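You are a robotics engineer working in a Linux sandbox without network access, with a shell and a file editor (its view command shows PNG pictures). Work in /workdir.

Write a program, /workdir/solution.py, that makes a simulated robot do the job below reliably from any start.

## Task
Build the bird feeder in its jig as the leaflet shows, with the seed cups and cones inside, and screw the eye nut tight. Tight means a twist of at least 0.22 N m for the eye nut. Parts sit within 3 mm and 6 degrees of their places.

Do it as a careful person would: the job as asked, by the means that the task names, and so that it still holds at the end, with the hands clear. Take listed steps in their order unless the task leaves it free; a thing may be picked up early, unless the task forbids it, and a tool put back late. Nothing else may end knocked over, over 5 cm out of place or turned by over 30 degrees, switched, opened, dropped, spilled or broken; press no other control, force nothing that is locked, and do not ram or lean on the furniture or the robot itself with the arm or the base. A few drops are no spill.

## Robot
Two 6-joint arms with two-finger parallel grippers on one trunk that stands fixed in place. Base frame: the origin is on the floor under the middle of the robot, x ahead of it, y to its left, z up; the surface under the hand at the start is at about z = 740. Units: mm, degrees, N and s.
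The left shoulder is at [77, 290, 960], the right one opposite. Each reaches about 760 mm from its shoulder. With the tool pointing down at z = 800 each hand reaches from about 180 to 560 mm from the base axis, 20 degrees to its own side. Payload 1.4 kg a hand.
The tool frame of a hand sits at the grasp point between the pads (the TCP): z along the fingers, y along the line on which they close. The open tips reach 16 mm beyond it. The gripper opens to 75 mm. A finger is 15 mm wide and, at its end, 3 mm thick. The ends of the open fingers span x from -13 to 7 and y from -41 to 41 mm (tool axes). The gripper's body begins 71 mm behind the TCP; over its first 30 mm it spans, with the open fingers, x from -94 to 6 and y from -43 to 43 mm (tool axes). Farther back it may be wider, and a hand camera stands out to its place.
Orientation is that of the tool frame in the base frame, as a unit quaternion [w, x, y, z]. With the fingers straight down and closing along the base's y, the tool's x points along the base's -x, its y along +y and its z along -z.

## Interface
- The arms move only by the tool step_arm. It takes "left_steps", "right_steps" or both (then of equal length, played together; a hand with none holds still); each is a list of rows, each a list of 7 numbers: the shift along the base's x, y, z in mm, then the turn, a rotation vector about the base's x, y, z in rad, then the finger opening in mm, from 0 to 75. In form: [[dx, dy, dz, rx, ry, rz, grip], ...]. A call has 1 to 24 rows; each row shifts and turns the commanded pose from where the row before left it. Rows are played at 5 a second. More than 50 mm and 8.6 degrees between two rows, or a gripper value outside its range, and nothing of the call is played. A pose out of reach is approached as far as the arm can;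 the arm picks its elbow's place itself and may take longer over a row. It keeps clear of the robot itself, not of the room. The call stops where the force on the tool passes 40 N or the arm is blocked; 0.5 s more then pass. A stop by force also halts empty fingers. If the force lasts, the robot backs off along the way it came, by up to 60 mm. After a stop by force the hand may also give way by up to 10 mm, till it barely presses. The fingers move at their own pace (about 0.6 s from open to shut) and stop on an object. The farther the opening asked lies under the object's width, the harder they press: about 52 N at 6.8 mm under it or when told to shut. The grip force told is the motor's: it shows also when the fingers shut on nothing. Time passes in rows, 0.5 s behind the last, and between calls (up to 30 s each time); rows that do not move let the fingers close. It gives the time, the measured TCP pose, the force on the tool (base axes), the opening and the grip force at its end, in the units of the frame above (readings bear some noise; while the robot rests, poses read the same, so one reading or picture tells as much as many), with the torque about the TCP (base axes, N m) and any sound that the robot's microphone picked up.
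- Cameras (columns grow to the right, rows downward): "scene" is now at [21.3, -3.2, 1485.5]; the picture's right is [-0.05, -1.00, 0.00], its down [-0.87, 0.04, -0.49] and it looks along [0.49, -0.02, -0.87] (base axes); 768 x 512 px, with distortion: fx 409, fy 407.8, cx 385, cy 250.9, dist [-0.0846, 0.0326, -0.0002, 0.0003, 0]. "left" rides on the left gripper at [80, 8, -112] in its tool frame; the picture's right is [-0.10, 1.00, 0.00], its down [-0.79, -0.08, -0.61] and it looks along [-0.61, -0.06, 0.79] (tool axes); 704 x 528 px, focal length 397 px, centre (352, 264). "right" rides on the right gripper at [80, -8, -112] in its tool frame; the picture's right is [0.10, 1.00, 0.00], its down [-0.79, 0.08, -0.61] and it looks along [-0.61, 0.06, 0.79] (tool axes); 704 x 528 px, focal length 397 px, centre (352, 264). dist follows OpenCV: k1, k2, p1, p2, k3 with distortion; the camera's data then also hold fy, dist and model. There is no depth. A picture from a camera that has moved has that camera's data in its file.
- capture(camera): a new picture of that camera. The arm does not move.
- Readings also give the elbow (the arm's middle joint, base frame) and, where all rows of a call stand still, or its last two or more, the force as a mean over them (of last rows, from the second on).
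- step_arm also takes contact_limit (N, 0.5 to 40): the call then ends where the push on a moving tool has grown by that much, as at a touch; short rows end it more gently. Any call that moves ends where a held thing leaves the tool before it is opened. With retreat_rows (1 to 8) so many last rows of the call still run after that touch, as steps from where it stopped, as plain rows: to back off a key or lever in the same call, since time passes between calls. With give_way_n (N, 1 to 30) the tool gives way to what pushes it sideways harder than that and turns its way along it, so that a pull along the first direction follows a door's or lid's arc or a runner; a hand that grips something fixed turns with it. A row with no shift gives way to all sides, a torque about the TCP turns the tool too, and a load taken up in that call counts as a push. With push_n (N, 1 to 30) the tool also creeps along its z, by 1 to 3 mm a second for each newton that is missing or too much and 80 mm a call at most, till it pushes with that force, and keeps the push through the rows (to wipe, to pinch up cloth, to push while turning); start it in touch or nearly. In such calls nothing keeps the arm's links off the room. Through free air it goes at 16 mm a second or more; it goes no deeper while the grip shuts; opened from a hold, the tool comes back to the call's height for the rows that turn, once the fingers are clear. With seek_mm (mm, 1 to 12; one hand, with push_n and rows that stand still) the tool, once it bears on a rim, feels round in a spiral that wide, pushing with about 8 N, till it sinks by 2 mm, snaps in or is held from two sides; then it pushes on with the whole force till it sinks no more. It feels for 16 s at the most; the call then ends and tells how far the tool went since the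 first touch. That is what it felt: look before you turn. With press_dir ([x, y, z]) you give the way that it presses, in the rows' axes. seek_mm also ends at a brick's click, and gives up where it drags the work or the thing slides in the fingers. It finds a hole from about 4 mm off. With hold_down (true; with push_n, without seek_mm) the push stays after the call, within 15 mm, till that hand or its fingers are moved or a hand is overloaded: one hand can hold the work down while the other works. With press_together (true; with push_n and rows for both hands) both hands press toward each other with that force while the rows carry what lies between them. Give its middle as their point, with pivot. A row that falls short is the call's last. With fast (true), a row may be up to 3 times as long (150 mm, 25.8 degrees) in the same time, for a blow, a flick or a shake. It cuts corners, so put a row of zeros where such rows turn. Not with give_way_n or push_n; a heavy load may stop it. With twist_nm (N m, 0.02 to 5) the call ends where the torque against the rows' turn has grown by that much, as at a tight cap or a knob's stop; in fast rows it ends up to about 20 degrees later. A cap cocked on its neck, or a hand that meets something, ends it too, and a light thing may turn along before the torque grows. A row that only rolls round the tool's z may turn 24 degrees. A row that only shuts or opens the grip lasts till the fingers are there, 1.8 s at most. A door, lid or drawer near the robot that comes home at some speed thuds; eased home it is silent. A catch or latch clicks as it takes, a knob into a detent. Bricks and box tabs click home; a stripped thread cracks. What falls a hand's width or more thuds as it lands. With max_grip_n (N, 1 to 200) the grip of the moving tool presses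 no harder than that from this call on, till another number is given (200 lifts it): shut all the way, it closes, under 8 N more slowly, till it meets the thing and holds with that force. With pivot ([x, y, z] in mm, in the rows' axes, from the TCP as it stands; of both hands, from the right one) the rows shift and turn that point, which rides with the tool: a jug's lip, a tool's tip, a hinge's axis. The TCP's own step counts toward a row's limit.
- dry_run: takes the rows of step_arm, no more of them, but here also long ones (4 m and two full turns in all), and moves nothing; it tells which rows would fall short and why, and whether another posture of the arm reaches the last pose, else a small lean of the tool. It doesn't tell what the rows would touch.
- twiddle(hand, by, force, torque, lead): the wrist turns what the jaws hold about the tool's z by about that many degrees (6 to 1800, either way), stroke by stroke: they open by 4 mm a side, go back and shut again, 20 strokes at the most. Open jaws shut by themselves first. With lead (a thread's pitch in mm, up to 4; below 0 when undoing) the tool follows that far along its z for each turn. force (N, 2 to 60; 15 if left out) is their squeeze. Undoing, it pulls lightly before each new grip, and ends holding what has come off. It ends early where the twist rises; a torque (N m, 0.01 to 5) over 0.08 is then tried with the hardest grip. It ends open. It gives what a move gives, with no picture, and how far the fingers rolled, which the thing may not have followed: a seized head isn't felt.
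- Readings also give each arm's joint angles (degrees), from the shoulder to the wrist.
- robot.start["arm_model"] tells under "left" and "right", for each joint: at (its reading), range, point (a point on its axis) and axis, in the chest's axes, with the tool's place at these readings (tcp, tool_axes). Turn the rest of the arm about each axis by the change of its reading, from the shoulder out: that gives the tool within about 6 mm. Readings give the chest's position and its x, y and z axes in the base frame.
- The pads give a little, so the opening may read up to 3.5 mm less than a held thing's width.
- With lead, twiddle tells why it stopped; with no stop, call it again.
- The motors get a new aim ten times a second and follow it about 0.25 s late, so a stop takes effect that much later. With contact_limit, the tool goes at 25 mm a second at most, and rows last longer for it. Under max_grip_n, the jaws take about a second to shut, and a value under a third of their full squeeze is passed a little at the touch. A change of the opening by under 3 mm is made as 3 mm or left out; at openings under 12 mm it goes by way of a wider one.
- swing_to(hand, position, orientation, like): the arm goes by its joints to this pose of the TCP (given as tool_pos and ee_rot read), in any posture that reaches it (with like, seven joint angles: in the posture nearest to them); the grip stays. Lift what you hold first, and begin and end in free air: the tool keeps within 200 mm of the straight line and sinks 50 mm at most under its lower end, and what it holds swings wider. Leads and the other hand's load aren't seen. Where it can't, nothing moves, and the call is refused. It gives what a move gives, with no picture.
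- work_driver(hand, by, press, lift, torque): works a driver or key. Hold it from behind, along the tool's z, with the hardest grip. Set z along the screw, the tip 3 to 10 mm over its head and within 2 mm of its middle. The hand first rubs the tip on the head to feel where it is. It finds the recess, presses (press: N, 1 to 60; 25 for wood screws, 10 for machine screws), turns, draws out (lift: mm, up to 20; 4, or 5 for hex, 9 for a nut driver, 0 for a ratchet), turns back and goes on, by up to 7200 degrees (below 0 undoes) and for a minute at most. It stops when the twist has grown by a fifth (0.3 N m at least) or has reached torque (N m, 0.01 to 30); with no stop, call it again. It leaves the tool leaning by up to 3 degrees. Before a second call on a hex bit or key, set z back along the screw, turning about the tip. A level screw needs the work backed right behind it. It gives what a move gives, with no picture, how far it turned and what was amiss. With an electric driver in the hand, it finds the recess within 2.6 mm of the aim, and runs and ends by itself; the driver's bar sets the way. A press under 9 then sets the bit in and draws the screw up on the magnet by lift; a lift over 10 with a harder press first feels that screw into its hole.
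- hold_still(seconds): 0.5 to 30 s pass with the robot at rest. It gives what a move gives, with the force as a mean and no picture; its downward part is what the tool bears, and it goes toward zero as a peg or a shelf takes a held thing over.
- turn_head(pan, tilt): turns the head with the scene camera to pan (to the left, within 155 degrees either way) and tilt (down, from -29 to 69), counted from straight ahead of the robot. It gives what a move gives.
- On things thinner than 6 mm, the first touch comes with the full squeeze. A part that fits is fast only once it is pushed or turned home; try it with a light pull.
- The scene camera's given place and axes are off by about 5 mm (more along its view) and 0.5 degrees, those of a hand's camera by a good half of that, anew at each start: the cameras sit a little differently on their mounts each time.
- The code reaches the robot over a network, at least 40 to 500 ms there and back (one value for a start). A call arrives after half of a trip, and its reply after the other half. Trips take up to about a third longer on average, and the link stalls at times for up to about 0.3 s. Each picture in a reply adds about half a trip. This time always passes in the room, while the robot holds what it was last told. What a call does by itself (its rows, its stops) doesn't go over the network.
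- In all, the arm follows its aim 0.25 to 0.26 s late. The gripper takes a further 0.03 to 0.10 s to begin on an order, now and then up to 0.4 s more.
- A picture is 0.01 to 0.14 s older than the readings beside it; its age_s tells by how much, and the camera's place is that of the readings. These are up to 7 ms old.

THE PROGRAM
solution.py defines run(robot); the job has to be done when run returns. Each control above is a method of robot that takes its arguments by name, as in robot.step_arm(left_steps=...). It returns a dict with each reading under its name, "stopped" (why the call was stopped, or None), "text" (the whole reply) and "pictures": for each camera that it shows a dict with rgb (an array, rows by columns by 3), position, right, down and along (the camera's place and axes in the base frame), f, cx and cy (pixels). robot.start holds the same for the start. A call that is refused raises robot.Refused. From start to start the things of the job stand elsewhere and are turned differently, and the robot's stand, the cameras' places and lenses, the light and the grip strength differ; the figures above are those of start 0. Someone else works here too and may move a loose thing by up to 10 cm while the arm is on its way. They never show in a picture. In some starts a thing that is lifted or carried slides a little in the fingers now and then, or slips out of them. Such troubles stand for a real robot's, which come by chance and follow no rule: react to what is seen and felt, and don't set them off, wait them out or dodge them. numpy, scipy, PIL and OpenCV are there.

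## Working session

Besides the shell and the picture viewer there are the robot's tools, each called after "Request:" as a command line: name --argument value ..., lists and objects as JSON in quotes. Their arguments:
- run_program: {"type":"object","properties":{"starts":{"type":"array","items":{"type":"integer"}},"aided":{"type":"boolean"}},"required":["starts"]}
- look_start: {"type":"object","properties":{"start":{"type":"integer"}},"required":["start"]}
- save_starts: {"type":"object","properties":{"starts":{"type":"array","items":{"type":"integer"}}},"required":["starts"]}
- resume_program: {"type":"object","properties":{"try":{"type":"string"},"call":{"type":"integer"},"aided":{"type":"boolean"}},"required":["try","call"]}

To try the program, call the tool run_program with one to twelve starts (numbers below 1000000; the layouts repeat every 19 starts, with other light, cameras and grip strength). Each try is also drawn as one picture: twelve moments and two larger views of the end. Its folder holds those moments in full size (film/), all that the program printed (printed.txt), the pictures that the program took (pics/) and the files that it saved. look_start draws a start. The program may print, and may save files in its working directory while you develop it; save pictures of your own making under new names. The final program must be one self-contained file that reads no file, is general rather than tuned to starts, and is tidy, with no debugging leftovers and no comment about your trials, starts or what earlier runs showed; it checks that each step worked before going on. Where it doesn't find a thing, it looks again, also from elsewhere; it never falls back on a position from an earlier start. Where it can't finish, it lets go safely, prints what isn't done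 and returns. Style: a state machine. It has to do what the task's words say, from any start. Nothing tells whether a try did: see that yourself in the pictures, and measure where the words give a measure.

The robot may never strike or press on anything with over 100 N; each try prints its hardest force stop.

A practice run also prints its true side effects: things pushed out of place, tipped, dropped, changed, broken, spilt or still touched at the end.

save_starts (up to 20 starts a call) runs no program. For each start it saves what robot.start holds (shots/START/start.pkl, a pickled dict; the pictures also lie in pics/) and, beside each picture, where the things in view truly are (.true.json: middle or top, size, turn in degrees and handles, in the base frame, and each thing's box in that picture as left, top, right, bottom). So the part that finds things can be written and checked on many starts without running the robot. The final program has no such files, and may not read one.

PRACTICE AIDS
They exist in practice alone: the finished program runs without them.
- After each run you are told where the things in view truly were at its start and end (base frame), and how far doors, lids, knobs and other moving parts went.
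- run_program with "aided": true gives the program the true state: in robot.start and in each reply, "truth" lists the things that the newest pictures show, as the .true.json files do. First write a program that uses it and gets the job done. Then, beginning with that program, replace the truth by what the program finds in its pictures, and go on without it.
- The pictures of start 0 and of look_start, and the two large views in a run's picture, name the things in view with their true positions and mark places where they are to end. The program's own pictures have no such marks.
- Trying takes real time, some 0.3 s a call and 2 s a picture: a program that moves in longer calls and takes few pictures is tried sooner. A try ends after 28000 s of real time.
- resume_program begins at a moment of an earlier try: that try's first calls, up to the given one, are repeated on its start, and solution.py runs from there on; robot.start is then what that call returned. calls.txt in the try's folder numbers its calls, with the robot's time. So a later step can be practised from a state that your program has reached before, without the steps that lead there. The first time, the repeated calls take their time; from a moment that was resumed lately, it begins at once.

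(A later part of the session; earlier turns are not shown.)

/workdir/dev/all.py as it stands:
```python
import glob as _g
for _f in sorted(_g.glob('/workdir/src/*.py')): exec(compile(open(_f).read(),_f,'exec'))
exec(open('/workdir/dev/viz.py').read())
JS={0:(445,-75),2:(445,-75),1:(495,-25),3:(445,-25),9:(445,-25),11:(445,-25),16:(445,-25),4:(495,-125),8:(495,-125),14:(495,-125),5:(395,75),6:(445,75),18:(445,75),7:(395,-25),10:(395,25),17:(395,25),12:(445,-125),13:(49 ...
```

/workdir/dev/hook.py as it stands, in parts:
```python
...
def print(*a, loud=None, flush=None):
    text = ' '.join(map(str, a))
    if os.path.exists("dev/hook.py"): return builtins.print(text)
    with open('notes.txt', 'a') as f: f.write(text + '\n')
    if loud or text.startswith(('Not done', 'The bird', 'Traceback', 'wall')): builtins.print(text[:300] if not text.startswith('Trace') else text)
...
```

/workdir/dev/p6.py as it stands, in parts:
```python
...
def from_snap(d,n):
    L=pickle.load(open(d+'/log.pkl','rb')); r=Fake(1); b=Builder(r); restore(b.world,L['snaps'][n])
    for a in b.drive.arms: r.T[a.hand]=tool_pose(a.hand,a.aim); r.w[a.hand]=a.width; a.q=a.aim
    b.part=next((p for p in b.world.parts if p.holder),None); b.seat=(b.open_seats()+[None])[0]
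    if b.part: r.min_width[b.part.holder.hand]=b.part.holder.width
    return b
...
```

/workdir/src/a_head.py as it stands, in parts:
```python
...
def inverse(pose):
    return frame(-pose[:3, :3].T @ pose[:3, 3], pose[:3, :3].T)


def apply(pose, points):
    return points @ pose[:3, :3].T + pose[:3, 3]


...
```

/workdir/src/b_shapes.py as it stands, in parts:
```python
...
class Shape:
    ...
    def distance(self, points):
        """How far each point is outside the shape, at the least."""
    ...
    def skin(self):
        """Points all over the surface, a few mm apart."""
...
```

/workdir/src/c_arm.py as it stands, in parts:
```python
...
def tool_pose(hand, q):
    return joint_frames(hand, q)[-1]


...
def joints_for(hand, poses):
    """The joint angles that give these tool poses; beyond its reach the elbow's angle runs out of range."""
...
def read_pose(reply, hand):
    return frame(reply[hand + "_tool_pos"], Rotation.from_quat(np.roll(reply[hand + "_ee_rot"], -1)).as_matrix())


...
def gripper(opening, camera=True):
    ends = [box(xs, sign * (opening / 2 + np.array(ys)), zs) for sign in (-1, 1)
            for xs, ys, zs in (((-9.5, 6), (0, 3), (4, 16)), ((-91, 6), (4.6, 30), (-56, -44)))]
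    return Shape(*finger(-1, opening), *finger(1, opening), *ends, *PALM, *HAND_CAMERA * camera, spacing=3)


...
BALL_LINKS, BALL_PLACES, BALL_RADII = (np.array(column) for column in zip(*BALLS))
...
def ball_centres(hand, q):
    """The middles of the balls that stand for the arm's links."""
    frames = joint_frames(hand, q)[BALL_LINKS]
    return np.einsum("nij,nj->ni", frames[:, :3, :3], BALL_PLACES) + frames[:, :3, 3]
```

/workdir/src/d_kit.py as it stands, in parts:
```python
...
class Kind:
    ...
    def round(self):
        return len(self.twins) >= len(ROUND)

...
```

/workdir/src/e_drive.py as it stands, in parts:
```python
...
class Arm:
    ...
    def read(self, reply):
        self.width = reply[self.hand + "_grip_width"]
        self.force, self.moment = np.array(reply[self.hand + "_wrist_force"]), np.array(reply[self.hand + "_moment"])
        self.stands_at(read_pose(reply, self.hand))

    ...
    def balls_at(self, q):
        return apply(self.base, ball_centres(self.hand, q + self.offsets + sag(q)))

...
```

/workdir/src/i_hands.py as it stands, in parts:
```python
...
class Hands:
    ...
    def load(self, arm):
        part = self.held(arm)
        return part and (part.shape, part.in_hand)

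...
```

```bash
cd /workdir && cat > dev/t81.py <<'EOF'
exec(open('/workdir/dev/all.py').read())
L=pickle.load(open('runs/028_start151/log.pkl','rb'))
for n,name,k,r in L['calls']:
    if 586<n<596 and name=='step_arm':
        h='left' if 'left_steps' in k else 'right'
        print(n,h,len(k[h+'_steps']),joints_for(h,read_pose(r,h)).round(1), r[h+'_joint angles'] if h+'_joint angles' in r else '', [l for l in r['text'].split('\n') if 'reach' in l])
EOF
python3 dev/t81.py; grep -c "OUT OF" runs/02[678]*/notes.txt runs/026*/printed.txt | grep -v ":0"; sed -n 1,246p src/f_vision.py
```

```text
587 left 24 [ 14.5  56.8  43.   77.6  40.  -67.9] [14.6, 56.8, 0.0, 42.8, 77.7, 40.1, -68.0] []
588 right 12 [ 60.8  22.7  90.1  19.  134.7  43.2] [60.8, 22.7, 0.0, 90.0, 19.1, 134.7, 43.3] ['right hand out of reach, approached as far as the arm can: row 10 (row 10: the arm would meet the other arm; short by 20.0 mm and 2.0 degrees)']
589 right 1 [ 60.8  22.9  89.8  19.5 134.8  43.3] [60.8, 22.9, 0.0, 89.7, 19.6, 134.7, 43.3] []
590 left 5 [ 14.3  57.3  42.2  78.6  39.9 -68.6] [14.4, 57.3, 0.0, 42.0, 78.7, 39.9, -68.6] []
593 left 5 [ 14.5  57.2  43.5  77.5  39.7 -68.6] [14.5, 57.3, 0.0, 43.5, 77.5, 39.7, -68.6] ['left hand out of reach, approached as far as the arm can: row 2 (row 2: the arm would meet the other arm; short by 4.0 mm and 0.0 degrees)']
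594 left 2 [ 14.2  56.8  43.1  78.   39.7 -68.1] [14.3, 56.6, 0.0, 43.3, 77.7, 39.8, -68.0] []
595 right 1 [ 60.7  22.9  89.8  19.4 134.6  43.1] [60.8, 23.0, 0.0, 89.6, 19.7, 134.7, 43.3] []
runs/028_start151/notes.txt:2

# ---------------------------------------------------------------- seeing

@dataclass(eq=False)
class Body:
    """A rigid thing: its shape, its pose, the covariance of that pose, and whether its edges are looked for."""
    shape: Shape
    pose: np.ndarray
    cov: np.ndarray = None
    traced: bool = True


class View:
    """One picture, as from a pinhole camera whose pose is x right, y down, z along."""

    BINS = 8

    def __init__(self, picture):
        self.focal = np.array([picture["f"], picture.get("fy", picture["f"])], float)
        self.middle = np.array([picture["cx"], picture["cy"]], float)
        image = np.ascontiguousarray(picture["rgb"], np.uint8)
        if "dist" in picture:
            matrix = np.array([[self.focal[0], 0, self.middle[0]], [0, self.focal[1], self.middle[1]], [0, 0, 1]])
            image = cv2.undistort(image, matrix, np.array(picture["dist"], float))
        self.rgb = image
        self.size = np.array(image.shape[1::-1])
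        self.pose = self.told = picture_pose(picture)
        self.cov = None
        self.channels = cv2.GaussianBlur(image @ np.float32([[0.33, 0.9, -0.45], [0.34, -0.9, -0.45], [0.33, 0, 0.9]]),
                                         (0, 0), 0.7)
        self.maps = {}

    def project(self, points):
        local = (points - self.pose[:3, 3]) @ self.pose[:3, :3]
        return local[..., :2] / np.maximum(local[..., 2:], 1e-3) * self.focal + self.middle

    def rays(self, pixels):
        flat = (np.atleast_2d(pixels) - self.middle) / self.focal
        return unit(np.c_[flat, np.ones(len(flat))] @ self.pose[:3, :3].T)

    def on_plane(self, pixels, height):
        rays = self.rays(pixels)
        return self.pose[:3, 3] + rays * ((height - self.pose[2, 3]) / rays[:, 2:])

    def inside(self, pixels, margin=4):
        return ((pixels > margin) & (pixels < self.size - margin)).all(-1)

    def pixel_motion(self, points):
        """How the points' pixels move as the points move: n x 2 x 3."""
        local = (points - self.pose[:3, 3]) @ self.pose[:3, :3]
        axes = self.pose[:3, :3].T
        return (axes[None, :2] - (local[:, :2] / local[:, 2:])[:, :, None] * axes[2]) \
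            * (self.focal[None, :, None] / local[:, 2, None, None])

    def sample(self, image, pixels):
        if not pixels.size:
            return np.zeros((*pixels.shape[:-1], image.shape[2]), np.float32)
        flat = pixels.reshape(-1, pixels.shape[-2], 2).astype(np.float32) if pixels.ndim > 2 \
            else pixels[:, None].astype(np.float32)
        return cv2.remap(image, flat, None, cv2.INTER_LINEAR, borderMode=cv2.BORDER_REPLICATE) \
            .reshape(*pixels.shape[:-1], -1)

    def edge_map(self, blur):
        """For each edge direction, how much edge lies near each pixel (0 to 255), less what is common there."""
        if not self.maps:
            smooth = cv2.GaussianBlur(self.channels, (0, 0), 0.7)
            gx, gy = cv2.Sobel(smooth, cv2.CV_32F, 1, 0, scale=0.125), cv2.Sobel(smooth, cv2.CV_32F, 0, 1, scale=0.125)
            ones = np.ones(3, np.float32)
            xx, yy, xy = (gx * gx) @ ones, (gy * gy) @ ones, (gx * gy) @ ones
            contrast = np.sqrt(xx + yy) / (smooth[..., 0] + 25)
            contrast = np.maximum(contrast - 0.8 * cv2.GaussianBlur(np.minimum(contrast, 0.04), (0, 0), 3), 0)
            strength = contrast / (contrast + 0.02)
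            angle = np.arctan2(2 * xy, xx - yy)
            self.maps[0] = [np.uint8(255 * strength * np.maximum(np.cos(angle - 2 * np.pi * k / self.BINS), 0) ** 3)
                            for k in range(self.BINS)]
        if blur not in self.maps:
            self.maps[blur] = np.array([cv2.GaussianBlur(layer, (0, 0), blur) for layer in self.maps[0]])
        return self.maps[blur]

    def drop_blurred_maps(self):
        self.maps = {blur: layers for blur, layers in self.maps.items() if not blur}

    def edge_scores(self, points, bins, blur):
        """For each set of edge points, how much edge of their directions lies there."""
        return self.edge_at(self.project(points), bins, blur).mean(-1)

    def edge_at(self, pixels, bins, blur):
        column, row = ((pixels[..., k] + 0.5).astype(int).clip(0, self.size[k] - 1) for k in (0, 1))
        return self.edge_map(blur)[bins, row, column] * np.float32(blur ** 0.5 / 255)


def in_sight(eye, points, bodies):
    """Which of the points none of the bodies hides from the eye."""
    depth = np.linalg.norm(points - eye, axis=1)
    rays, seen = (points - eye) / depth[:, None], np.ones(len(points), bool)
    for body in bodies:
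        near = rays_near(eye, rays, apply(body.pose, body.shape.centre), body.shape.radius)
        near = near[seen[near]]
        if len(near):
            axes = body.pose[:3, :3]
            seen[near] = body.shape.cast((eye - body.pose[:3, 3]) @ axes, rays[near] @ axes) > depth[near] - 0.2
    return seen


def shown_edges(view, bodies, traced, pitch):
    """The edge points of the traced bodies that the view should show, some pitch pixels apart: place, tangent, owner."""
    eye, columns = view.pose[:3, 3], [np.zeros((0, 10))]
    for index, body in enumerate(bodies):
        if body.traced if traced is None else body in traced:
            place, tangent, out, first, second, smooth, length, rank = body.shape.outline
            sight = place - (eye - body.pose[:3, 3]) @ body.pose[:3, :3]
            seen = length * np.linalg.norm(np.cross(tangent, sight), axis=1) * view.focal[0] / (sight ** 2).sum(1)
            keep = (rank * pitch < seen) & (~smooth | ((first * sight).sum(1) * (second * sight).sum(1) < 0))
            keep &= view.inside(view.project(apply(body.pose, place)))
            columns.append(np.c_[place[keep], tangent[keep], np.full(keep.sum(), index),
                                 apply(body.pose, place[keep] + 0.3 * out[keep])])
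    table = np.vstack(columns)
    table = table[in_sight(eye, table[:, 7:], bodies)]
    return table[:, :3], table[:, 3:6], table[:, 6].astype(int)


class Trace:
    """The model edges that a view should show, as points in their bodies' frames."""

    def __init__(self, view, bodies, traced=None, pitch=4.0, edges=None):
        self.view, self.bodies = view, bodies
        self.place, self.tangent, self.owner = edges or shown_edges(view, bodies, traced, pitch)
        self.update()

    def update(self):
        poses = np.array([body.pose for body in self.bodies])[self.owner]
        self.points = np.einsum("nij,nj->ni", poses[:, :3, :3], self.place) + poses[:, :3, 3]
        self.pixels = self.view.project(self.points)
        self.motion = self.view.pixel_motion(self.points)
        self.along = unit(np.einsum("nij,njk,nk->ni", self.motion, poses[:, :3, :3], self.tangent))
        self.across = self.along[:, ::-1] * (-1, 1)

    def of(self, bodies):
        return np.isin(self.owner, [i for i, body in enumerate(self.bodies) if body in bodies])

    def bins(self):
        return (np.arctan2(self.across[:, 1], self.across[:, 0]) / np.pi * View.BINS).round().astype(int) % View.BINS

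    def jacobian(self, origin):
        """Pixel motion for a twist of the points about the origin: n x 2 x 6."""
        return np.concatenate([self.motion, np.cross((self.points - origin)[:, None], self.motion)], axis=2)

    def measure(self, reach):
        """Finds the picture's edges across each model edge: their offsets and how clear they are."""
        steps = np.arange(-reach - 2, reach + 3)
        grid = self.pixels[:, None] + steps[:, None] * self.across[:, None]
        profile = sum(self.view.sample(self.view.channels, grid + k * self.along[:, None]) for k in (-1.5, 0, 1.5)) / 3
        slope = np.linalg.norm(profile[:, 2:] - profile[:, :-2], axis=2) / 2
        before, here, after = slope[:, :-2], slope[:, 1:-1], slope[:, 2:]
        contrast = np.maximum(here - 0.6, 0) / (profile[:, 2:-2, 0] + 25)
        self.clarity = np.where((here >= before) & (here > after), contrast ** 2 / (contrast ** 2 + 0.018 ** 2), 0)
        self.offsets = steps[2:-2] + 0.5 * (after - before) / np.maximum(2 * here - before - after, 1e-6)
        self.anchor, self.normal = self.pixels.copy(), self.across.copy()
        return self

    def match(self, width):
        """For each point, the offset to the likeliest edge and the weight that it deserves."""
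        offsets = self.offsets - ((self.pixels - self.anchor) * self.normal).sum(1)[:, None]
        likely = self.clarity * np.exp(-0.5 * (offsets / width) ** 2)
        rows, best = np.arange(len(offsets)), likely.argmax(1)
        return offsets[rows, best], likely[rows, best] ** 2 / (likely.sum(1) + 0.05)

    def support(self, bodies=None):
        """How well the picture's edges bear the model out (0 to 1), and over how many points."""
        chosen = np.ones(len(self.owner), bool) if bodies is None else self.of(bodies)
        if not chosen.any():
            return 0.0, 0
        return self.match(1.0)[1][chosen].mean(), int(chosen.sum())


def search(traces, movers, origin, cov, count=1500):
    """The twist about the origin, drawn from cov, that lays the movers' edges best on those of the pictures."""
    root = np.linalg.cholesky(cov + 1e-12 * np.eye(6))
    sets = []
    for trace in traces:
        chosen = np.flatnonzero(trace.of(movers))
        if len(chosen) > 5:
            chosen = chosen[np.linspace(0, len(chosen) - 1, min(len(chosen), 260)).astype(int)]
            sets.append((trace.view, trace.pixels[chosen].astype(np.float32),
                         (trace.jacobian(origin)[chosen] @ root).reshape(-1, 6).astype(np.float32), trace.bins()[chosen]))
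    if not sets:
        return np.zeros(6)
    stacked = np.vstack([motion for _, _, motion, _ in sets])
    values, vectors = np.linalg.eigh(2 * stacked.T @ stacked / len(stacked))
    draws = np.vstack([np.zeros(6), 1.2 * RNG.standard_normal((count, 6))])
    widest = np.sqrt(values[-1])
    for blur in [b for b in (8, 4) if widest > 1.5 * b] + [2, 2, 1, 1]:
        score = -0.002 * (draws ** 2).sum(1)
        for view, pixels, motion, bins in sets:
            tried = pixels + (draws.astype(np.float32) @ motion.T).reshape(len(draws), -1, 2)
            score += view.edge_at(tried, bins, blur).sum(1) * 2 / len(stacked)
        best = draws[np.argsort(-score)[:count // 40]]
        step = 1 / np.sqrt(values / (0.5 * blur) ** 2 + 4)
        draws = np.vstack([best, np.repeat(best, 20, 0) + (RNG.standard_normal((20 * len(best), 6)) * step) @ vectors.T])
    return root @ best[0]


def adjust(traces, free, widths=(3, 2, 1.4, 1, 0.8, 0.8), ties=(), priors=None):
    """Moves the free views and bodies till the edges agree; returns the covariance of each.

    A tie (a, b, pose of b in a, covariance) holds two of them together.
    """
    slots = {item: slice(6 * k, 6 * k + 6) for k, item in enumerate(free)}
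    priors = priors or {item: item.pose for item in free}
    for trace in traces:
        trace.update()
    traces = [trace for trace in traces if len(trace.owner)]
    for trace in traces:
        trace.measure(int(2.5 * widths[0]) + 1)
    for width in widths:
        information, pull = 1e-9 * np.eye(6 * len(free)), np.zeros(6 * len(free))
        for item, slot in slots.items():
            if item.cov is not None:
                weight = np.linalg.inv(item.cov)
                information[slot, slot] += weight
                pull[slot] += weight @ twist_between(item.pose, priors[item])
        for a, b, relative, cov in ties:
            rows = np.zeros((6, len(pull)))
            rows[:, slots[b]] = np.eye(6)
            if a in slots:
                rows[:, slots[a]] = -lever(b.pose[:3, 3] - a.pose[:3, 3])
            weighted = rows.T @ np.linalg.inv(cov)
            information += weighted @ rows
            pull += weighted @ twist_between(b.pose, a.pose @ relative)
        for trace in traces:
            offset, weight = trace.match(width)
            rows, across = np.zeros((len(offset), len(pull))), np.einsum("ni,nij->nj", trace.normal, trace.motion)
            for item, slot in slots.items():
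                chosen, sign = (slice(None), -1) if item is trace.view else (trace.of([item]), 1)
                rows[chosen, slot] = sign * np.c_[across[chosen], np.cross(trace.points[chosen] - item.pose[:3, 3], across[chosen])]
            weighted = rows.T * (weight / width ** 2)
            information += weighted @ rows
            pull += weighted @ offset
        cov = np.linalg.inv(information)
        step = cov @ pull
        for item, slot in slots.items():
            item.pose = nudged(item.pose, step[slot])
        for trace in traces:
            trace.update()
    return {item: cov[slot, slot] for item, slot in slots.items()}
```

```bash
cd /workdir && cat > dev/t81.py <<'EOF'
exec(open('/workdir/dev/p6.py').read())
d='runs/028_start151'
b=from_snap(d,589); L,R=b.drive.arms
def dist(pl,pr,ql,qr,bl,br):
    gl,gr=gripper(31),gripper(14)
    hh=gl.distance(apply(inverse(pl)@pr,gr.skin)).min()
    hl=(gr.distance(apply(inverse(pr),bl))-BALL_RADII); hr=(gl.distance(apply(inverse(pl),br))-BALL_RADII)
    ll=(np.linalg.norm(bl[:,None]-br,axis=2)-BALL_RADII-BALL_RADII[:,None])
    print('hand-hand %.0f Rhand-Llinks %.0f (%d) Lhand-Rlinks %.0f (%d) links %.0f'%(hh,hl.min(),hl.argmin(),hr.min(),hr.argmin(),ll.min()))
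    P=apply(inverse(pl)@pr,gr.skin); k=gl.distance(P).argmin(); print(P[k],gr.skin[k])
dist(L.pose,R.pose,L.q,R.q,L.balls_at(L.q),R.balls_at(R.q))
dist(tool_pose('left',L.q),tool_pose('right',R.q),L.q,R.q,ball_centres('left',L.q),ball_centres('right',R.q))
print(L.offsets,R.offsets)
EOF
python3 dev/t81.py
```

```text
hand-hand 40 Rhand-Llinks 10 (6) Lhand-Rlinks 56 (12) links 39
[ -64.09 -136.25  -83.78] [-57.79  29.75 -37.96]
hand-hand 39 Rhand-Llinks 13 (3) Lhand-Rlinks 62 (12) links 44
[ -30.55 -113.44  -61.66] [-9.5  8.5 16. ]
[-0.25  0.21 -0.1   0.88 -1.84  0.16] [-0.07  0.36 -2.38  7.81  1.23  0.4 ]
```

```bash
cd /workdir && cat dev/all.py; cat src/a_head.py | sed -n 1,103p; sed -n 60,169p src/b_shapes.py
```

```text
import glob as _g
for _f in sorted(_g.glob('/workdir/src/*.py')): exec(compile(open(_f).read(),_f,'exec'))
exec(open('/workdir/dev/viz.py').read())
JS={0:(445,-75),2:(445,-75),1:(495,-25),3:(445,-25),9:(445,-25),11:(445,-25),16:(445,-25),4:(495,-125),8:(495,-125),14:(495,-125),5:(395,75),6:(445,75),18:(445,75),7:(395,-25),10:(395,25),17:(395,25),12:(445,-125),13:(495,25),15:(495,-75)}
"""Builds the bird feeder in its jig, step by step as the leaflet shows."""
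import contextlib
import copy
import heapq
import itertools
from dataclasses import dataclass
from functools import cached_property, lru_cache

import cv2
import numpy as np
from scipy.sparse.csgraph import dijkstra
from scipy.spatial import ConvexHull, cKDTree
from scipy.spatial.transform import Rotation

HANDS = ("left", "right")
X, Y, Z = np.eye(3)
RNG = np.random.default_rng(1)
SPHERE = Rotation.random(120, random_state=1).apply(Z)


# ---------------------------------------------------------------- poses (4 x 4, mm)

def unit(v):
    return v / np.maximum(np.linalg.norm(v, axis=-1, keepdims=True), 1e-9)


def rotation(vector):
    return cv2.Rodrigues(np.asarray(vector, float))[0]


def rotation_vector(matrix):
    return Rotation.from_matrix(matrix).as_rotvec()


def frame(position=(0, 0, 0), axes=None):
    pose = np.eye(4)
    pose[:3, 3] = position
    if axes is not None:
        pose[:3, :3] = axes
    return pose


def shift(x=0.0, y=0.0, z=0.0):
    return frame((x, y, z))


def turn(axis, degrees):
    return frame(axes=rotation(axis * np.radians(degrees)))


def inverse(pose):
    return frame(-pose[:3, :3].T @ pose[:3, 3], pose[:3, :3].T)


def apply(pose, points):
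    return points @ pose[:3, :3].T + pose[:3, 3]


def moved(pose, offset):
    return frame(pose[:3, 3] + offset, pose[:3, :3])


def nudged(pose, twist):
    """The pose shifted by twist[:3] and turned by twist[3:] about its own origin (base axes)."""
    return frame(pose[:3, 3] + twist[:3], rotation(twist[3:]) @ pose[:3, :3])


def twist_between(start, end):
    return np.r_[end[:3, 3] - start[:3, 3], rotation_vector(end[:3, :3] @ start[:3, :3].T)]


def gap(a, b):
    """Distance (mm) and angle (degrees) between two poses."""
    twist = twist_between(a, b)
    return np.linalg.norm(twist[:3]), np.degrees(np.linalg.norm(twist[3:]))


def unspun(pose, like):
    """The pose, turned about its own z to be nearest to another."""
    relative = pose[:3, :3].T @ like[:3, :3]
    return pose @ turn(Z, np.degrees(np.arctan2(relative[1, 0] - relative[0, 1], relative[0, 0] + relative[1, 1])))


def spread(mm, degrees):
    """Covariance of a twist."""
    return np.diag(np.r_[np.ones(3) * mm, np.radians(np.ones(3) * degrees)] ** 2)


def blend(expected, doubt, seen, blur):
    """The pose between one that is expected and one that is seen, each with its covariance."""
    return nudged(expected, doubt @ np.linalg.solve(doubt + blur, twist_between(expected, seen)))


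def skew(v):
    return np.array([[0, -v[2], v[1]], [v[2], 0, -v[0]], [-v[1], v[0], 0]])


def lever(offset):
    """Maps a twist about one point to the same motion about a point that far off."""
    matrix = np.eye(6)
    matrix[:3, 3:] = -skew(offset)
    return matrix

             for b in np.arange(14) * np.pi / 7] for a in np.arange(19) * np.pi / 9]
    return [Convex(a + b) for a, b in zip(cuts, cuts[1:])]


def both(half):
    return -half, half


class Shape:
    """A union of convex pieces, each given as (solid, cuts taken out of it...)."""

    def __init__(self, *pieces, spacing=1.5):
        self.pieces = [piece if isinstance(piece, tuple) else (piece,) for piece in pieces]
        self.corners = np.vstack([piece[0].corners for piece in self.pieces])
        self.centre = (self.corners.min(0) + self.corners.max(0)) / 2
        self.radius = np.linalg.norm(self.corners - self.centre, axis=1).max()
        self.spacing = spacing
        self._outline = self._skin = None
        planes = [solid.planes_within(piece[0]) for piece in self.pieces for solid in piece]
        self.faces = max(map(len, planes))
        self.planes = np.float32([np.resize(each, (self.faces, 4)) for each in planes]).transpose(1, 0, 2).reshape(-1, 4)
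        self.first_solids = np.cumsum([0] + [len(piece) for piece in self.pieces[:-1]])
        self.is_cut = np.array([[k > 0] for piece in self.pieces for k in range(len(piece))])

    def distance(self, points):
        """How far each point is outside the shape, at the least."""
        if not len(points):
            return np.zeros(0)
        if len(points) > 3000:
            return np.concatenate([self.distance(some) for some in np.array_split(points, len(points) // 2000 + 1)])
        heights = self.planes[:, :3] @ points.T.astype(np.float32) + self.planes[:, 3:]
        distances = heights.reshape(self.faces, len(self.is_cut), len(points)).max(0)
        if len(self.is_cut) > len(self.pieces):
            distances = np.maximum.reduceat(np.where(self.is_cut, 1e-3 - distances, distances), self.first_solids)
        return distances.min(0)

    def cast(self, origin, rays):
        """How far each unit ray goes before it meets the shape."""
        depth = np.full(len(rays), np.inf)
        for solid, *cuts in self.pieces:
            near = rays_near(origin, rays, solid.centre, solid.radius)
            if not len(near):
                continue
            enter, leave = solid.span(origin, rays[near])
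            hit = leave > np.maximum(enter, 0)
            near, enter, leave = near[hit], enter[hit], leave[hit]
            spans = [cut.span(origin, rays[near]) for cut in cuts]
            for start, end in spans * 2:
                enter = np.where((start - 0.01 < enter) & (enter < end), end, enter)
            depth[near] = np.minimum(depth[near], np.where(enter < leave - 0.01, enter, np.inf))
        return depth

    @property
    def outline(self):
        """Points along the edges: place, tangent, way out, two face normals, whether round, length."""
        if self._outline is None:
            rows = []
            for piece in self.pieces:
                for solid in piece:
                    for a, b, first, second in solid.edges:
                        smooth = first @ second > 0.88
                        if smooth and solid is not piece[0]:
                            continue
                        length = np.linalg.norm(b - a)
                        count = int(length / self.spacing + 0.77) or 1
                        rows += [[*(a + (b - a) * (k + 0.5) / count), *((b - a) / length), *first, *second,
                                  smooth, length / count] for k in range(count)]
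            rows = np.array(rows)
            place, tangent, first, second = (rows[:, k:k + 3] for k in (0, 3, 6, 9))
            smooth = rows[:, 12] > 0
            angles = (np.arange(24)[:, None, None] + 0.37) * np.pi / 12
            around = np.cos(angles) * first + np.sin(angles) * np.cross(tangent, first)
            outside = self.distance((place + 0.2 * around).reshape(-1, 3)).reshape(24, -1) > 0
            share = outside.sum(0)
            keep = np.where(smooth, abs(share - 12) <= 3, (share % 24 > 0) & (abs(share - 12) > 1))
            out = unit((around * outside[..., None]).sum(0))
            first, second = (normal * np.sign((normal * out).sum(1, keepdims=True) + 1e-9) for normal in (first, second))
            self._outline = [column[keep] for column in (place, tangent, out, first, second, smooth, rows[:, 13],
                                                         (np.arange(len(rows)) * 0.6180339887) % 1)]
        return self._outline

    @cached_property
    def wire(self):
        """Points along the edges of the uncut pieces, some 15 mm apart."""
        points = np.vstack([np.linspace(a, b, int(np.linalg.norm(b - a) / 15) + 2)
                            for piece in self.pieces for a, b, *_ in piece[0].edges])
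        return np.unique(points.round(3), axis=0)

    @property
    def skin(self):
        """Points all over the surface, a few mm apart."""
        if self._skin is None:
            points = [self.outline[0]]
            for piece in self.pieces:
                for a, b, c in piece[0].triangles:
                    count = int(np.linalg.norm(np.cross(b - a, c - a)) / (4 * self.spacing ** 2))
                    weights = (np.arange(count)[:, None] * (0.7548776662, 0.5698402910) + 0.5) % 1
                    weights = np.where(weights.sum(1, keepdims=True) > 1, 1 - weights, weights)
                    points.append(a + weights @ np.array([b - a, c - a]))
            points = np.vstack(points)
            points = points[abs(self.distance(points)) < 0.1]
            self._skin = points[np.unique((points / (2 * self.spacing)).round(), axis=0, return_index=True)[1]]
        return self._skin


def rays_near(origin, rays, centre, radius):
    offset = centre - origin
    square = offset @ offset - radius ** 2
    return np.arange(len(rays)) if square <= 0 else np.flatnonzero(rays @ offset > np.sqrt(square))
```

```bash
cd /workdir; wc -l src/*.py; cat src/g_world.py
```

```text
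   103 src/a_head.py
   169 src/b_shapes.py
   127 src/c_arm.py
   196 src/d_kit.py
   207 src/e_drive.py
   246 src/f_vision.py
   315 src/g_find.py
   292 src/g_world.py
   382 src/h_plan.py
   526 src/i_hands.py
   351 src/j_build.py
  2914 total


# ---------------------------------------------------------------- what is known of the table

def in_picture(camera, points, hiders):
    """Which of the points a hand's camera at this pose would show."""
    local = apply(inverse(camera), points)
    return in_sight(camera[:3, 3], points, hiders) & (abs(local[:, :2]) < local[:, 2:] * (0.85, 0.63)).all(1)


class World:
    """The jig, the parts and the robot's surroundings, kept up to date by looking."""

    def __init__(self, robot, drive):
        self.robot, self.drive = robot, drive
        self.stand = Body(robot_stand(), np.eye(4), traced=False)
        self.kit, self.fixtures, self.solids, self.parts, self.margin = None, [], [self.stand], [], 3.0
        self.missing, self.lost, self.tints, self.views, self.support = list(LOOSE), [], {}, {}, 0.0

    def set_kit(self, kit):
        self.kit = kit
        self.fixtures = [Body(BASE, kit), Body(JIG_AND_RACKS, kit)]
        self.solids = [Body(MAT, kit), self.stand, Body(TABLE, kit, traced=False), Body(LEAFLET, kit, traced=False)]
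        self.parts = [Part(kind.shape, kit @ pose, spread(0.5, 0.3), kind=kind, travel=travel) for kind, pose, travel in RACKED]

    def capture(self, camera):
        return View(self.robot.capture(camera=camera)["pictures"][camera])

    def refresh(self):
        """Brings up to date what goes with the arms."""
        self.stand.pose = shift(*np.mean([apply(arm.base, arm_base(arm.hand)) - arm_base(arm.hand) for arm in self.drive.arms], 0))
        for part in self.parts:
            if part.holder:
                part.pose = part.holder.pose @ part.in_hand

    def bodies(self):
        """All that shows in a picture or hides something in it."""
        self.refresh()
        grippers = [Body(gripper(round(arm.width), False), arm.pose, traced=False) for arm in self.drive.arms]
        return self.fixtures + self.solids[:2] + self.parts + grippers

    def padded_stand(self):
        """The robot's stand with a margin, which at its front leaves out the parts that lie close to it."""
        stand = self.stand
        gaps = [stand.shape.distance(apply(inverse(stand.pose) @ part.pose, part.shape.corners)).min() for part in self.parts]
        return Body(robot_stand(14, int(np.clip(min(gaps, default=np.inf) - 6, 0, 14))), stand.pose)

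    def room(self, arm=None, without=(), coming=()):
        """What the arm must keep clear of; with no arm named, all but the arms. Parts that lie about get a margin."""
        self.refresh()
        other = arm and self.drive.other(arm)
        parts = [part for part in self.parts if part not in without and part.holder in (None, other)]
        solids = [self.padded_stand() if solid is self.stand else solid for solid in self.solids]
        extra = [apply(part.pose, part.shape.skin + self.margin * RNG.permutation(np.resize(SPHERE, part.shape.skin.shape)))
                 for part in parts if part in self.strays()]
        if other:
            extra += [points for pose in (other.pose, *coming) for points in arm_skin(other, pose, other.width)]
        return Room(self.fixtures + parts, solids, extra)

    def floor(self, without=(), besides=()):
        return Floor(self.kit, self.fixtures + [part for part in self.parts if not part.holder and part not in without] + list(besides))

    def find_kit(self, view):
        """Finds the jig and its racks in the scene camera's picture; returns whether it did."""
        height = TABLE_HEIGHT - TABLE_TOP
        self.set_kit(shift(450, 0, height))
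        trace = Trace(view, self.fixtures + self.solids[:1] + self.parts, pitch=8)
        points = apply(inverse(self.kit), trace.points[::len(trace.points) // 300 + 1])
        bins = trace.bins()[::len(trace.points) // 300 + 1]
        places = np.array(list(itertools.product(range(280, 640, 7), range(-260, 260, 7), [height])), np.float32)
        guesses = []
        for yaw in range(-15, 16, 3):
            scores = np.concatenate([view.edge_scores(some[:, None] + apply(turn(Z, yaw), points), bins, 2)
                                     for some in np.array_split(places, 20)])
            guesses.append((scores.max(), shift(*places[scores.argmax()]) @ turn(Z, yaw)))
        self.set_kit(max(guesses, key=lambda guess: guess[0])[1])
        view.cov = spread(8, 1.5)
        bodies = self.fixtures + self.solids[:1] + self.parts
        support, _ = self.locate(view, bodies).support()
        kit = view.told @ inverse(view.pose) @ self.kit
        sight = kit[:3, 3] - view.told[:3, 3]
        kit = shift(*view.told[:3, 3] + sight * (height - view.told[2, 3]) / sight[2]) @ turn(Z, np.degrees(np.arctan2(kit[1, 0], kit[0, 0])))
        view.pose = kit @ inverse(self.kit) @ view.pose
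        self.set_kit(kit)
        return support > 0.2

    @staticmethod
    def locate(view, bodies, traced=None):
        """Moves the view till the picture fits the bodies."""
        priors, trace = {view: view.pose}, Trace(view, bodies, traced)
        view.pose = nudged(view.pose, -search([trace], bodies, view.pose[:3, 3], view.cov))
        adjust([Trace(view, bodies, traced)], [view], priors=priors)
        trace = Trace(view, bodies, traced)
        adjust([trace], [view], (1.4, 1, 0.8), priors=priors)
        return trace

    def scan(self, view, camera):
        """Makes a located picture ready to be searched; the mat tells the camera's colour cast."""
        bodies = self.bodies()
        points = apply(self.kit, np.array(list(itertools.product(range(-180, 140, 20), range(-400, 400, 20), [MAT_TOP + 0.5]))))
        points = points[in_sight(view.pose[:3, 3], points, bodies) & view.inside(view.project(points))]
        if len(points) > 40 or camera not in self.tints:
            self.tints[camera] = np.median(view.sample(tone_features(view), view.project(points)), 0) * np.float32((1, 1, 0))
        scan = Scan(view, self.tints[camera])
        scan.explain([Body(body.shape, body.pose, traced=body.traced) for body in bodies + self.solids[3:] if body not in self.loose()])
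        return scan

    def loose(self):
        return [part for part in self.parts if not part.seat and not part.holder]

    def strays(self):
        """The loose parts that are not in their racks."""
        return [part for part in self.loose() if not part.traced]

    def shows(self, arm, part):
        """Whether the hand's camera has enough of the part before it to tell where it is."""
        hiders = [body for body in self.bodies() if body is not part]
        return in_picture(arm.pose @ arm.mount, apply(part.pose, part.shape.skin[::3]), hiders).mean() > 0.3

    def expect_resting(self, part):
        """Sets how far from its noted pose a part that lies somewhere is to be looked for."""
        if part.traced:
            part.cov = spread(1.2, 0.6)
        elif part.kind is NUT:
            part.cov = spread((3, 3, 2.5), (3, 3, 6))
            part.cov[3:, 3:] += np.outer(part.pose[:3, 2], part.pose[:3, 2]) * np.radians(10) ** 2
        elif self.floor([part]).lay_flat(part):
            part.cov = spread((3, 3, 0.6), (1, 1, 3 if part.kind.long else 8))
        else:
            part.cov = resting_doubt(part.kind, part.pose) + spread(1, 1.5)

    def lose(self, part):
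        part.holder = None
        self.parts.remove(part)
        self.missing.append(part.kind)
        self.lost.append(part)

    def confirm(self, scans):
        """Drops the loose parts that the scans don't show where they were."""
        for part in self.loose():
            views = [Trace(scan.view, scan.bodies + self.loose(), [part], 2).measure(3).support() for scan in scans]
            if max([share for share, count in views if count > 25], default=1) < 0.45:
                self.lose(part)

    def take_stock(self, scans, places, effort, enough):
        """Looks for the missing parts near the places; returns the best guess that was too weak, if any."""
        scans, found = [scan.copy(self.loose()) for scan in scans], {}
        while self.missing:
            floor = self.floor()
            found = {kind: found.get(kind) or best_guess(scans, floor, kind, places, effort, self.lost) for kind in self.missing}
            score, part = found.pop(max(found, key=lambda kind: found[kind][0]))
            if score < enough:
                return part if score > 0.4 * enough else None
            self.missing.remove(part.kind)
            self.parts.append(part)
            for scan in scans:
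                scan.explain([Body(part.shape, part.pose)])
            found = {kind: (score, other) for kind, (score, other) in found.items()
                     if part.shape.distance(apply(inverse(part.pose) @ other.pose, other.shape.skin)).min() > 5}
        self.lost = []
        return None

    def calibrate_mount(self, arm):
        """Finds how the hand's camera sits, from its view of the fingers at several openings."""
        views = []
        for opening in (75, 40, AJAR):
            self.drive.set_grip(arm, opening)
            views.append((self.capture(arm.hand), arm.width))
        arm.mount = fit_mount(views, nominal_mount(arm.hand))

    def look(self, arms, part=None, hoped=()):
        """Takes a picture with each of these hands' cameras, and corrects from them the arms and the part.

        The part is also tried in the poses that are hoped for. Returns whether the pictures bear it out.
        """
        self.views = views = {arm: self.capture(arm.hand) for arm in arms}
        for arm, view in views.items():
            arm.stands_at(view.told @ inverse(arm.told_mount))
        bodies, priors, ties, adrift = self.bodies(), {}, [], []
        landmarks = [body for body in bodies if body.traced and body is not part]
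        for arm, view in views.items():
            view.pose, view.cov, _ = arm.camera()
            priors[view] = view.pose
            trace = Trace(view, bodies, landmarks)
            if len(trace.owner) > 60:
                view.pose = nudged(view.pose, -search([trace], landmarks, view.pose[:3, 3], 1.5 * view.cov + spread(0.8, 0.15), 600))
                adjust([Trace(view, bodies, landmarks)], [view], (2, 1.4, 1), priors=priors)
            else:
                adrift.append(view)
        focus = [part] if part else []
        if part:
            before, main = part.pose, views[part.holder or arms[0]]
            if part.holder:
                part.expect_in_hand(main.pose @ inverse(part.holder.mount))
            elif main in adrift:
                carry = lever(part.pose[:3, 3] - main.pose[:3, 3])
                part.cov = part.cov + carry @ main.cov @ carry.T
            priors[part] = self.match(part, [view for view in views.values() if view is main or view not in adrift], bodies, hoped)
            doubt, relative = part.cov, inverse(main.pose) @ priors[part]
            if part.holder:
                ties.append((main, part, relative, doubt))
                part.cov = None
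            for view in set(adrift) - {main}:
                view.pose = nudged(view.pose, -search([Trace(view, bodies, focus, 2)], focus, view.pose[:3, 3], 3 * view.cov))
        for widths in ((2, 1.4, 1), (1.2, 1, 0.8, 0.8)):
            traces = [Trace(view, bodies, traced, pitch) for view in views.values() for traced, pitch in ((landmarks, 4), (focus, 2))]
            covs = adjust(traces, [*views.values(), *focus], widths, ties, priors)
        for arm, view in views.items():
            arm.learn(view.pose, covs[view])
        if not part:
            return True
        self.support, part.cov = borne_out(traces, part), doubt
        if self.support < (0.33 if part.kind is CONE else 0.4):
            part.pose = before
            return False
        part.cov = part.kind.blur * adjust(traces[1::2], focus, (0.8,))[part]
        expected = main.pose @ relative if part.holder else priors[part]
        part.pose = blend(expected, doubt, unspun(part.pose, expected) if part.kind.round else part.pose, part.cov)
        if part.holder:
            part.in_hand = part.holder.mount @ inverse(main.pose) @ part.pose
        return True

    @staticmethod
    def match(part, views, bodies, hoped):
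        """Brings the part onto its edges, searching more widely if they are not where it should be.

        Returns the pose round which it was found, and leaves the part with the covariance that allowed for it.
        """
        expected, doubt, fits = part.pose, part.cov, []
        noise, enough = (0.05, 0.45) if part.kind is CONE else (0.02, 0.6)
        for start, widening in [(pose, 1) for pose in hoped] + [(expected, widening) for widening in (1, 3, 6)]:
            part.pose, part.cov = start, doubt * widening ** 2
            part.pose = nudged(start, search([Trace(view, bodies, [part], 2) for view in views], [part], start[:3, 3], part.cov))
            traces = [Trace(view, bodies, [part], 2) for view in views]
            adjust(traces, [part], (2, 1.4, 1, 1), priors={part: start})
            fits.append((borne_out(traces, part) - noise * (widening + (start is expected)), part.pose, part.cov, start))
            if start is expected and max(fit[0] for fit in fits) > enough - noise:
                break
        _, part.pose, part.cov, start = max(fits, key=lambda fit: fit[0])
        return start

    def support_at(self, part, pose):
        """How well the newest pictures would bear out the part in this pose."""
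        trial = Part(part.shape, pose, spread(0.6, 0.6), kind=part.kind)
        bodies = [trial if body is part else body for body in self.bodies()]
        traces = [Trace(view, bodies, [trial], 2) for view in self.views.values()]
        adjust(traces, [trial], (1.4, 1, 1), priors={trial: pose})
        return borne_out(traces, trial)

    def sort_ends(self, cup):
        """Turns a cup's noted pose round if the newest pictures show seeds at its bottom or none at its top.

        Returns whether one of them shows an end well enough to tell.
        """
        hiders, flip = [body for body in self.bodies() if body is not cup], shift(z=CUP_HEIGHT) @ turn(X, 180)
        for view, (end, top) in itertools.product(self.views.values(), ((cup.pose @ shift(z=CUP_HEIGHT + 1), True), (cup.pose @ turn(X, 180), False))):
            facing = unit(view.pose[:3, 3] - end[:3, 3]) @ end[:3, 2]
            if facing > 0.45 and in_picture(view.pose, apply(end, SPHERE * (10, 10, 0)), hiders).mean() > 0.9:
                if (speckle(view, end) > 1.6) != top:
                    cup.turn_round(flip)
                return True
        return False


def borne_out(traces, part):
    shares, counts = np.array([trace.support([part]) for trace in traces]).T
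    return shares @ counts / max(counts.sum(), 20)


def finger_edges(opening):
    """Points on those edges of the fingers that the hand's own camera sees."""
    z, back, front, inner, outer = np.array(FINGER).T
    lines = [(a, b, int(1.2 * (a[2] - b[2])) + 1) for x, y in ((front, outer), (back, inner))
             for a, b in itertools.pairwise(np.c_[x, y + opening / 2, z])]
    lines.append((*[np.array([front[0], opening / 2 + y, z[0]]) for y in (0.7, 2.0)], 9))
    place = np.vstack([np.linspace(a, b, count, endpoint=False) for a, b, count in lines])
    tangent = np.vstack([np.tile(unit(b - a), (count, 1)) for a, b, count in lines])
    return *[np.vstack([points, points * (1, -1, 1)]) for points in (place, tangent)], np.zeros(2 * len(place), int)


def fit_mount(views, mount):
    """The camera's pose in the tool frame that fits these pairs of view and opening."""
    tool, traces, fits = Body(None, np.eye(4), spread(2.8, 0.07)), [], []
    for view, opening in views:
        view.pose = mount
        traces.append(Trace(view, [tool], edges=finger_edges(opening)))
    for start in [search(traces, [tool], np.zeros(3), 1.5 * tool.cov) for _ in range(4)]:
        tool.pose = nudged(np.eye(4), start)
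        for widths in ((3, 2, 1.4, 1), (1.4, 1, 1, 0.8, 0.8)):
            adjust(traces, [tool], widths, priors={tool: np.eye(4)})
        fits.append((sum(trace.support()[0] for trace in traces), tool.pose))
    return inverse(max(fits, key=lambda fit: fit[0])[1]) @ mount
```

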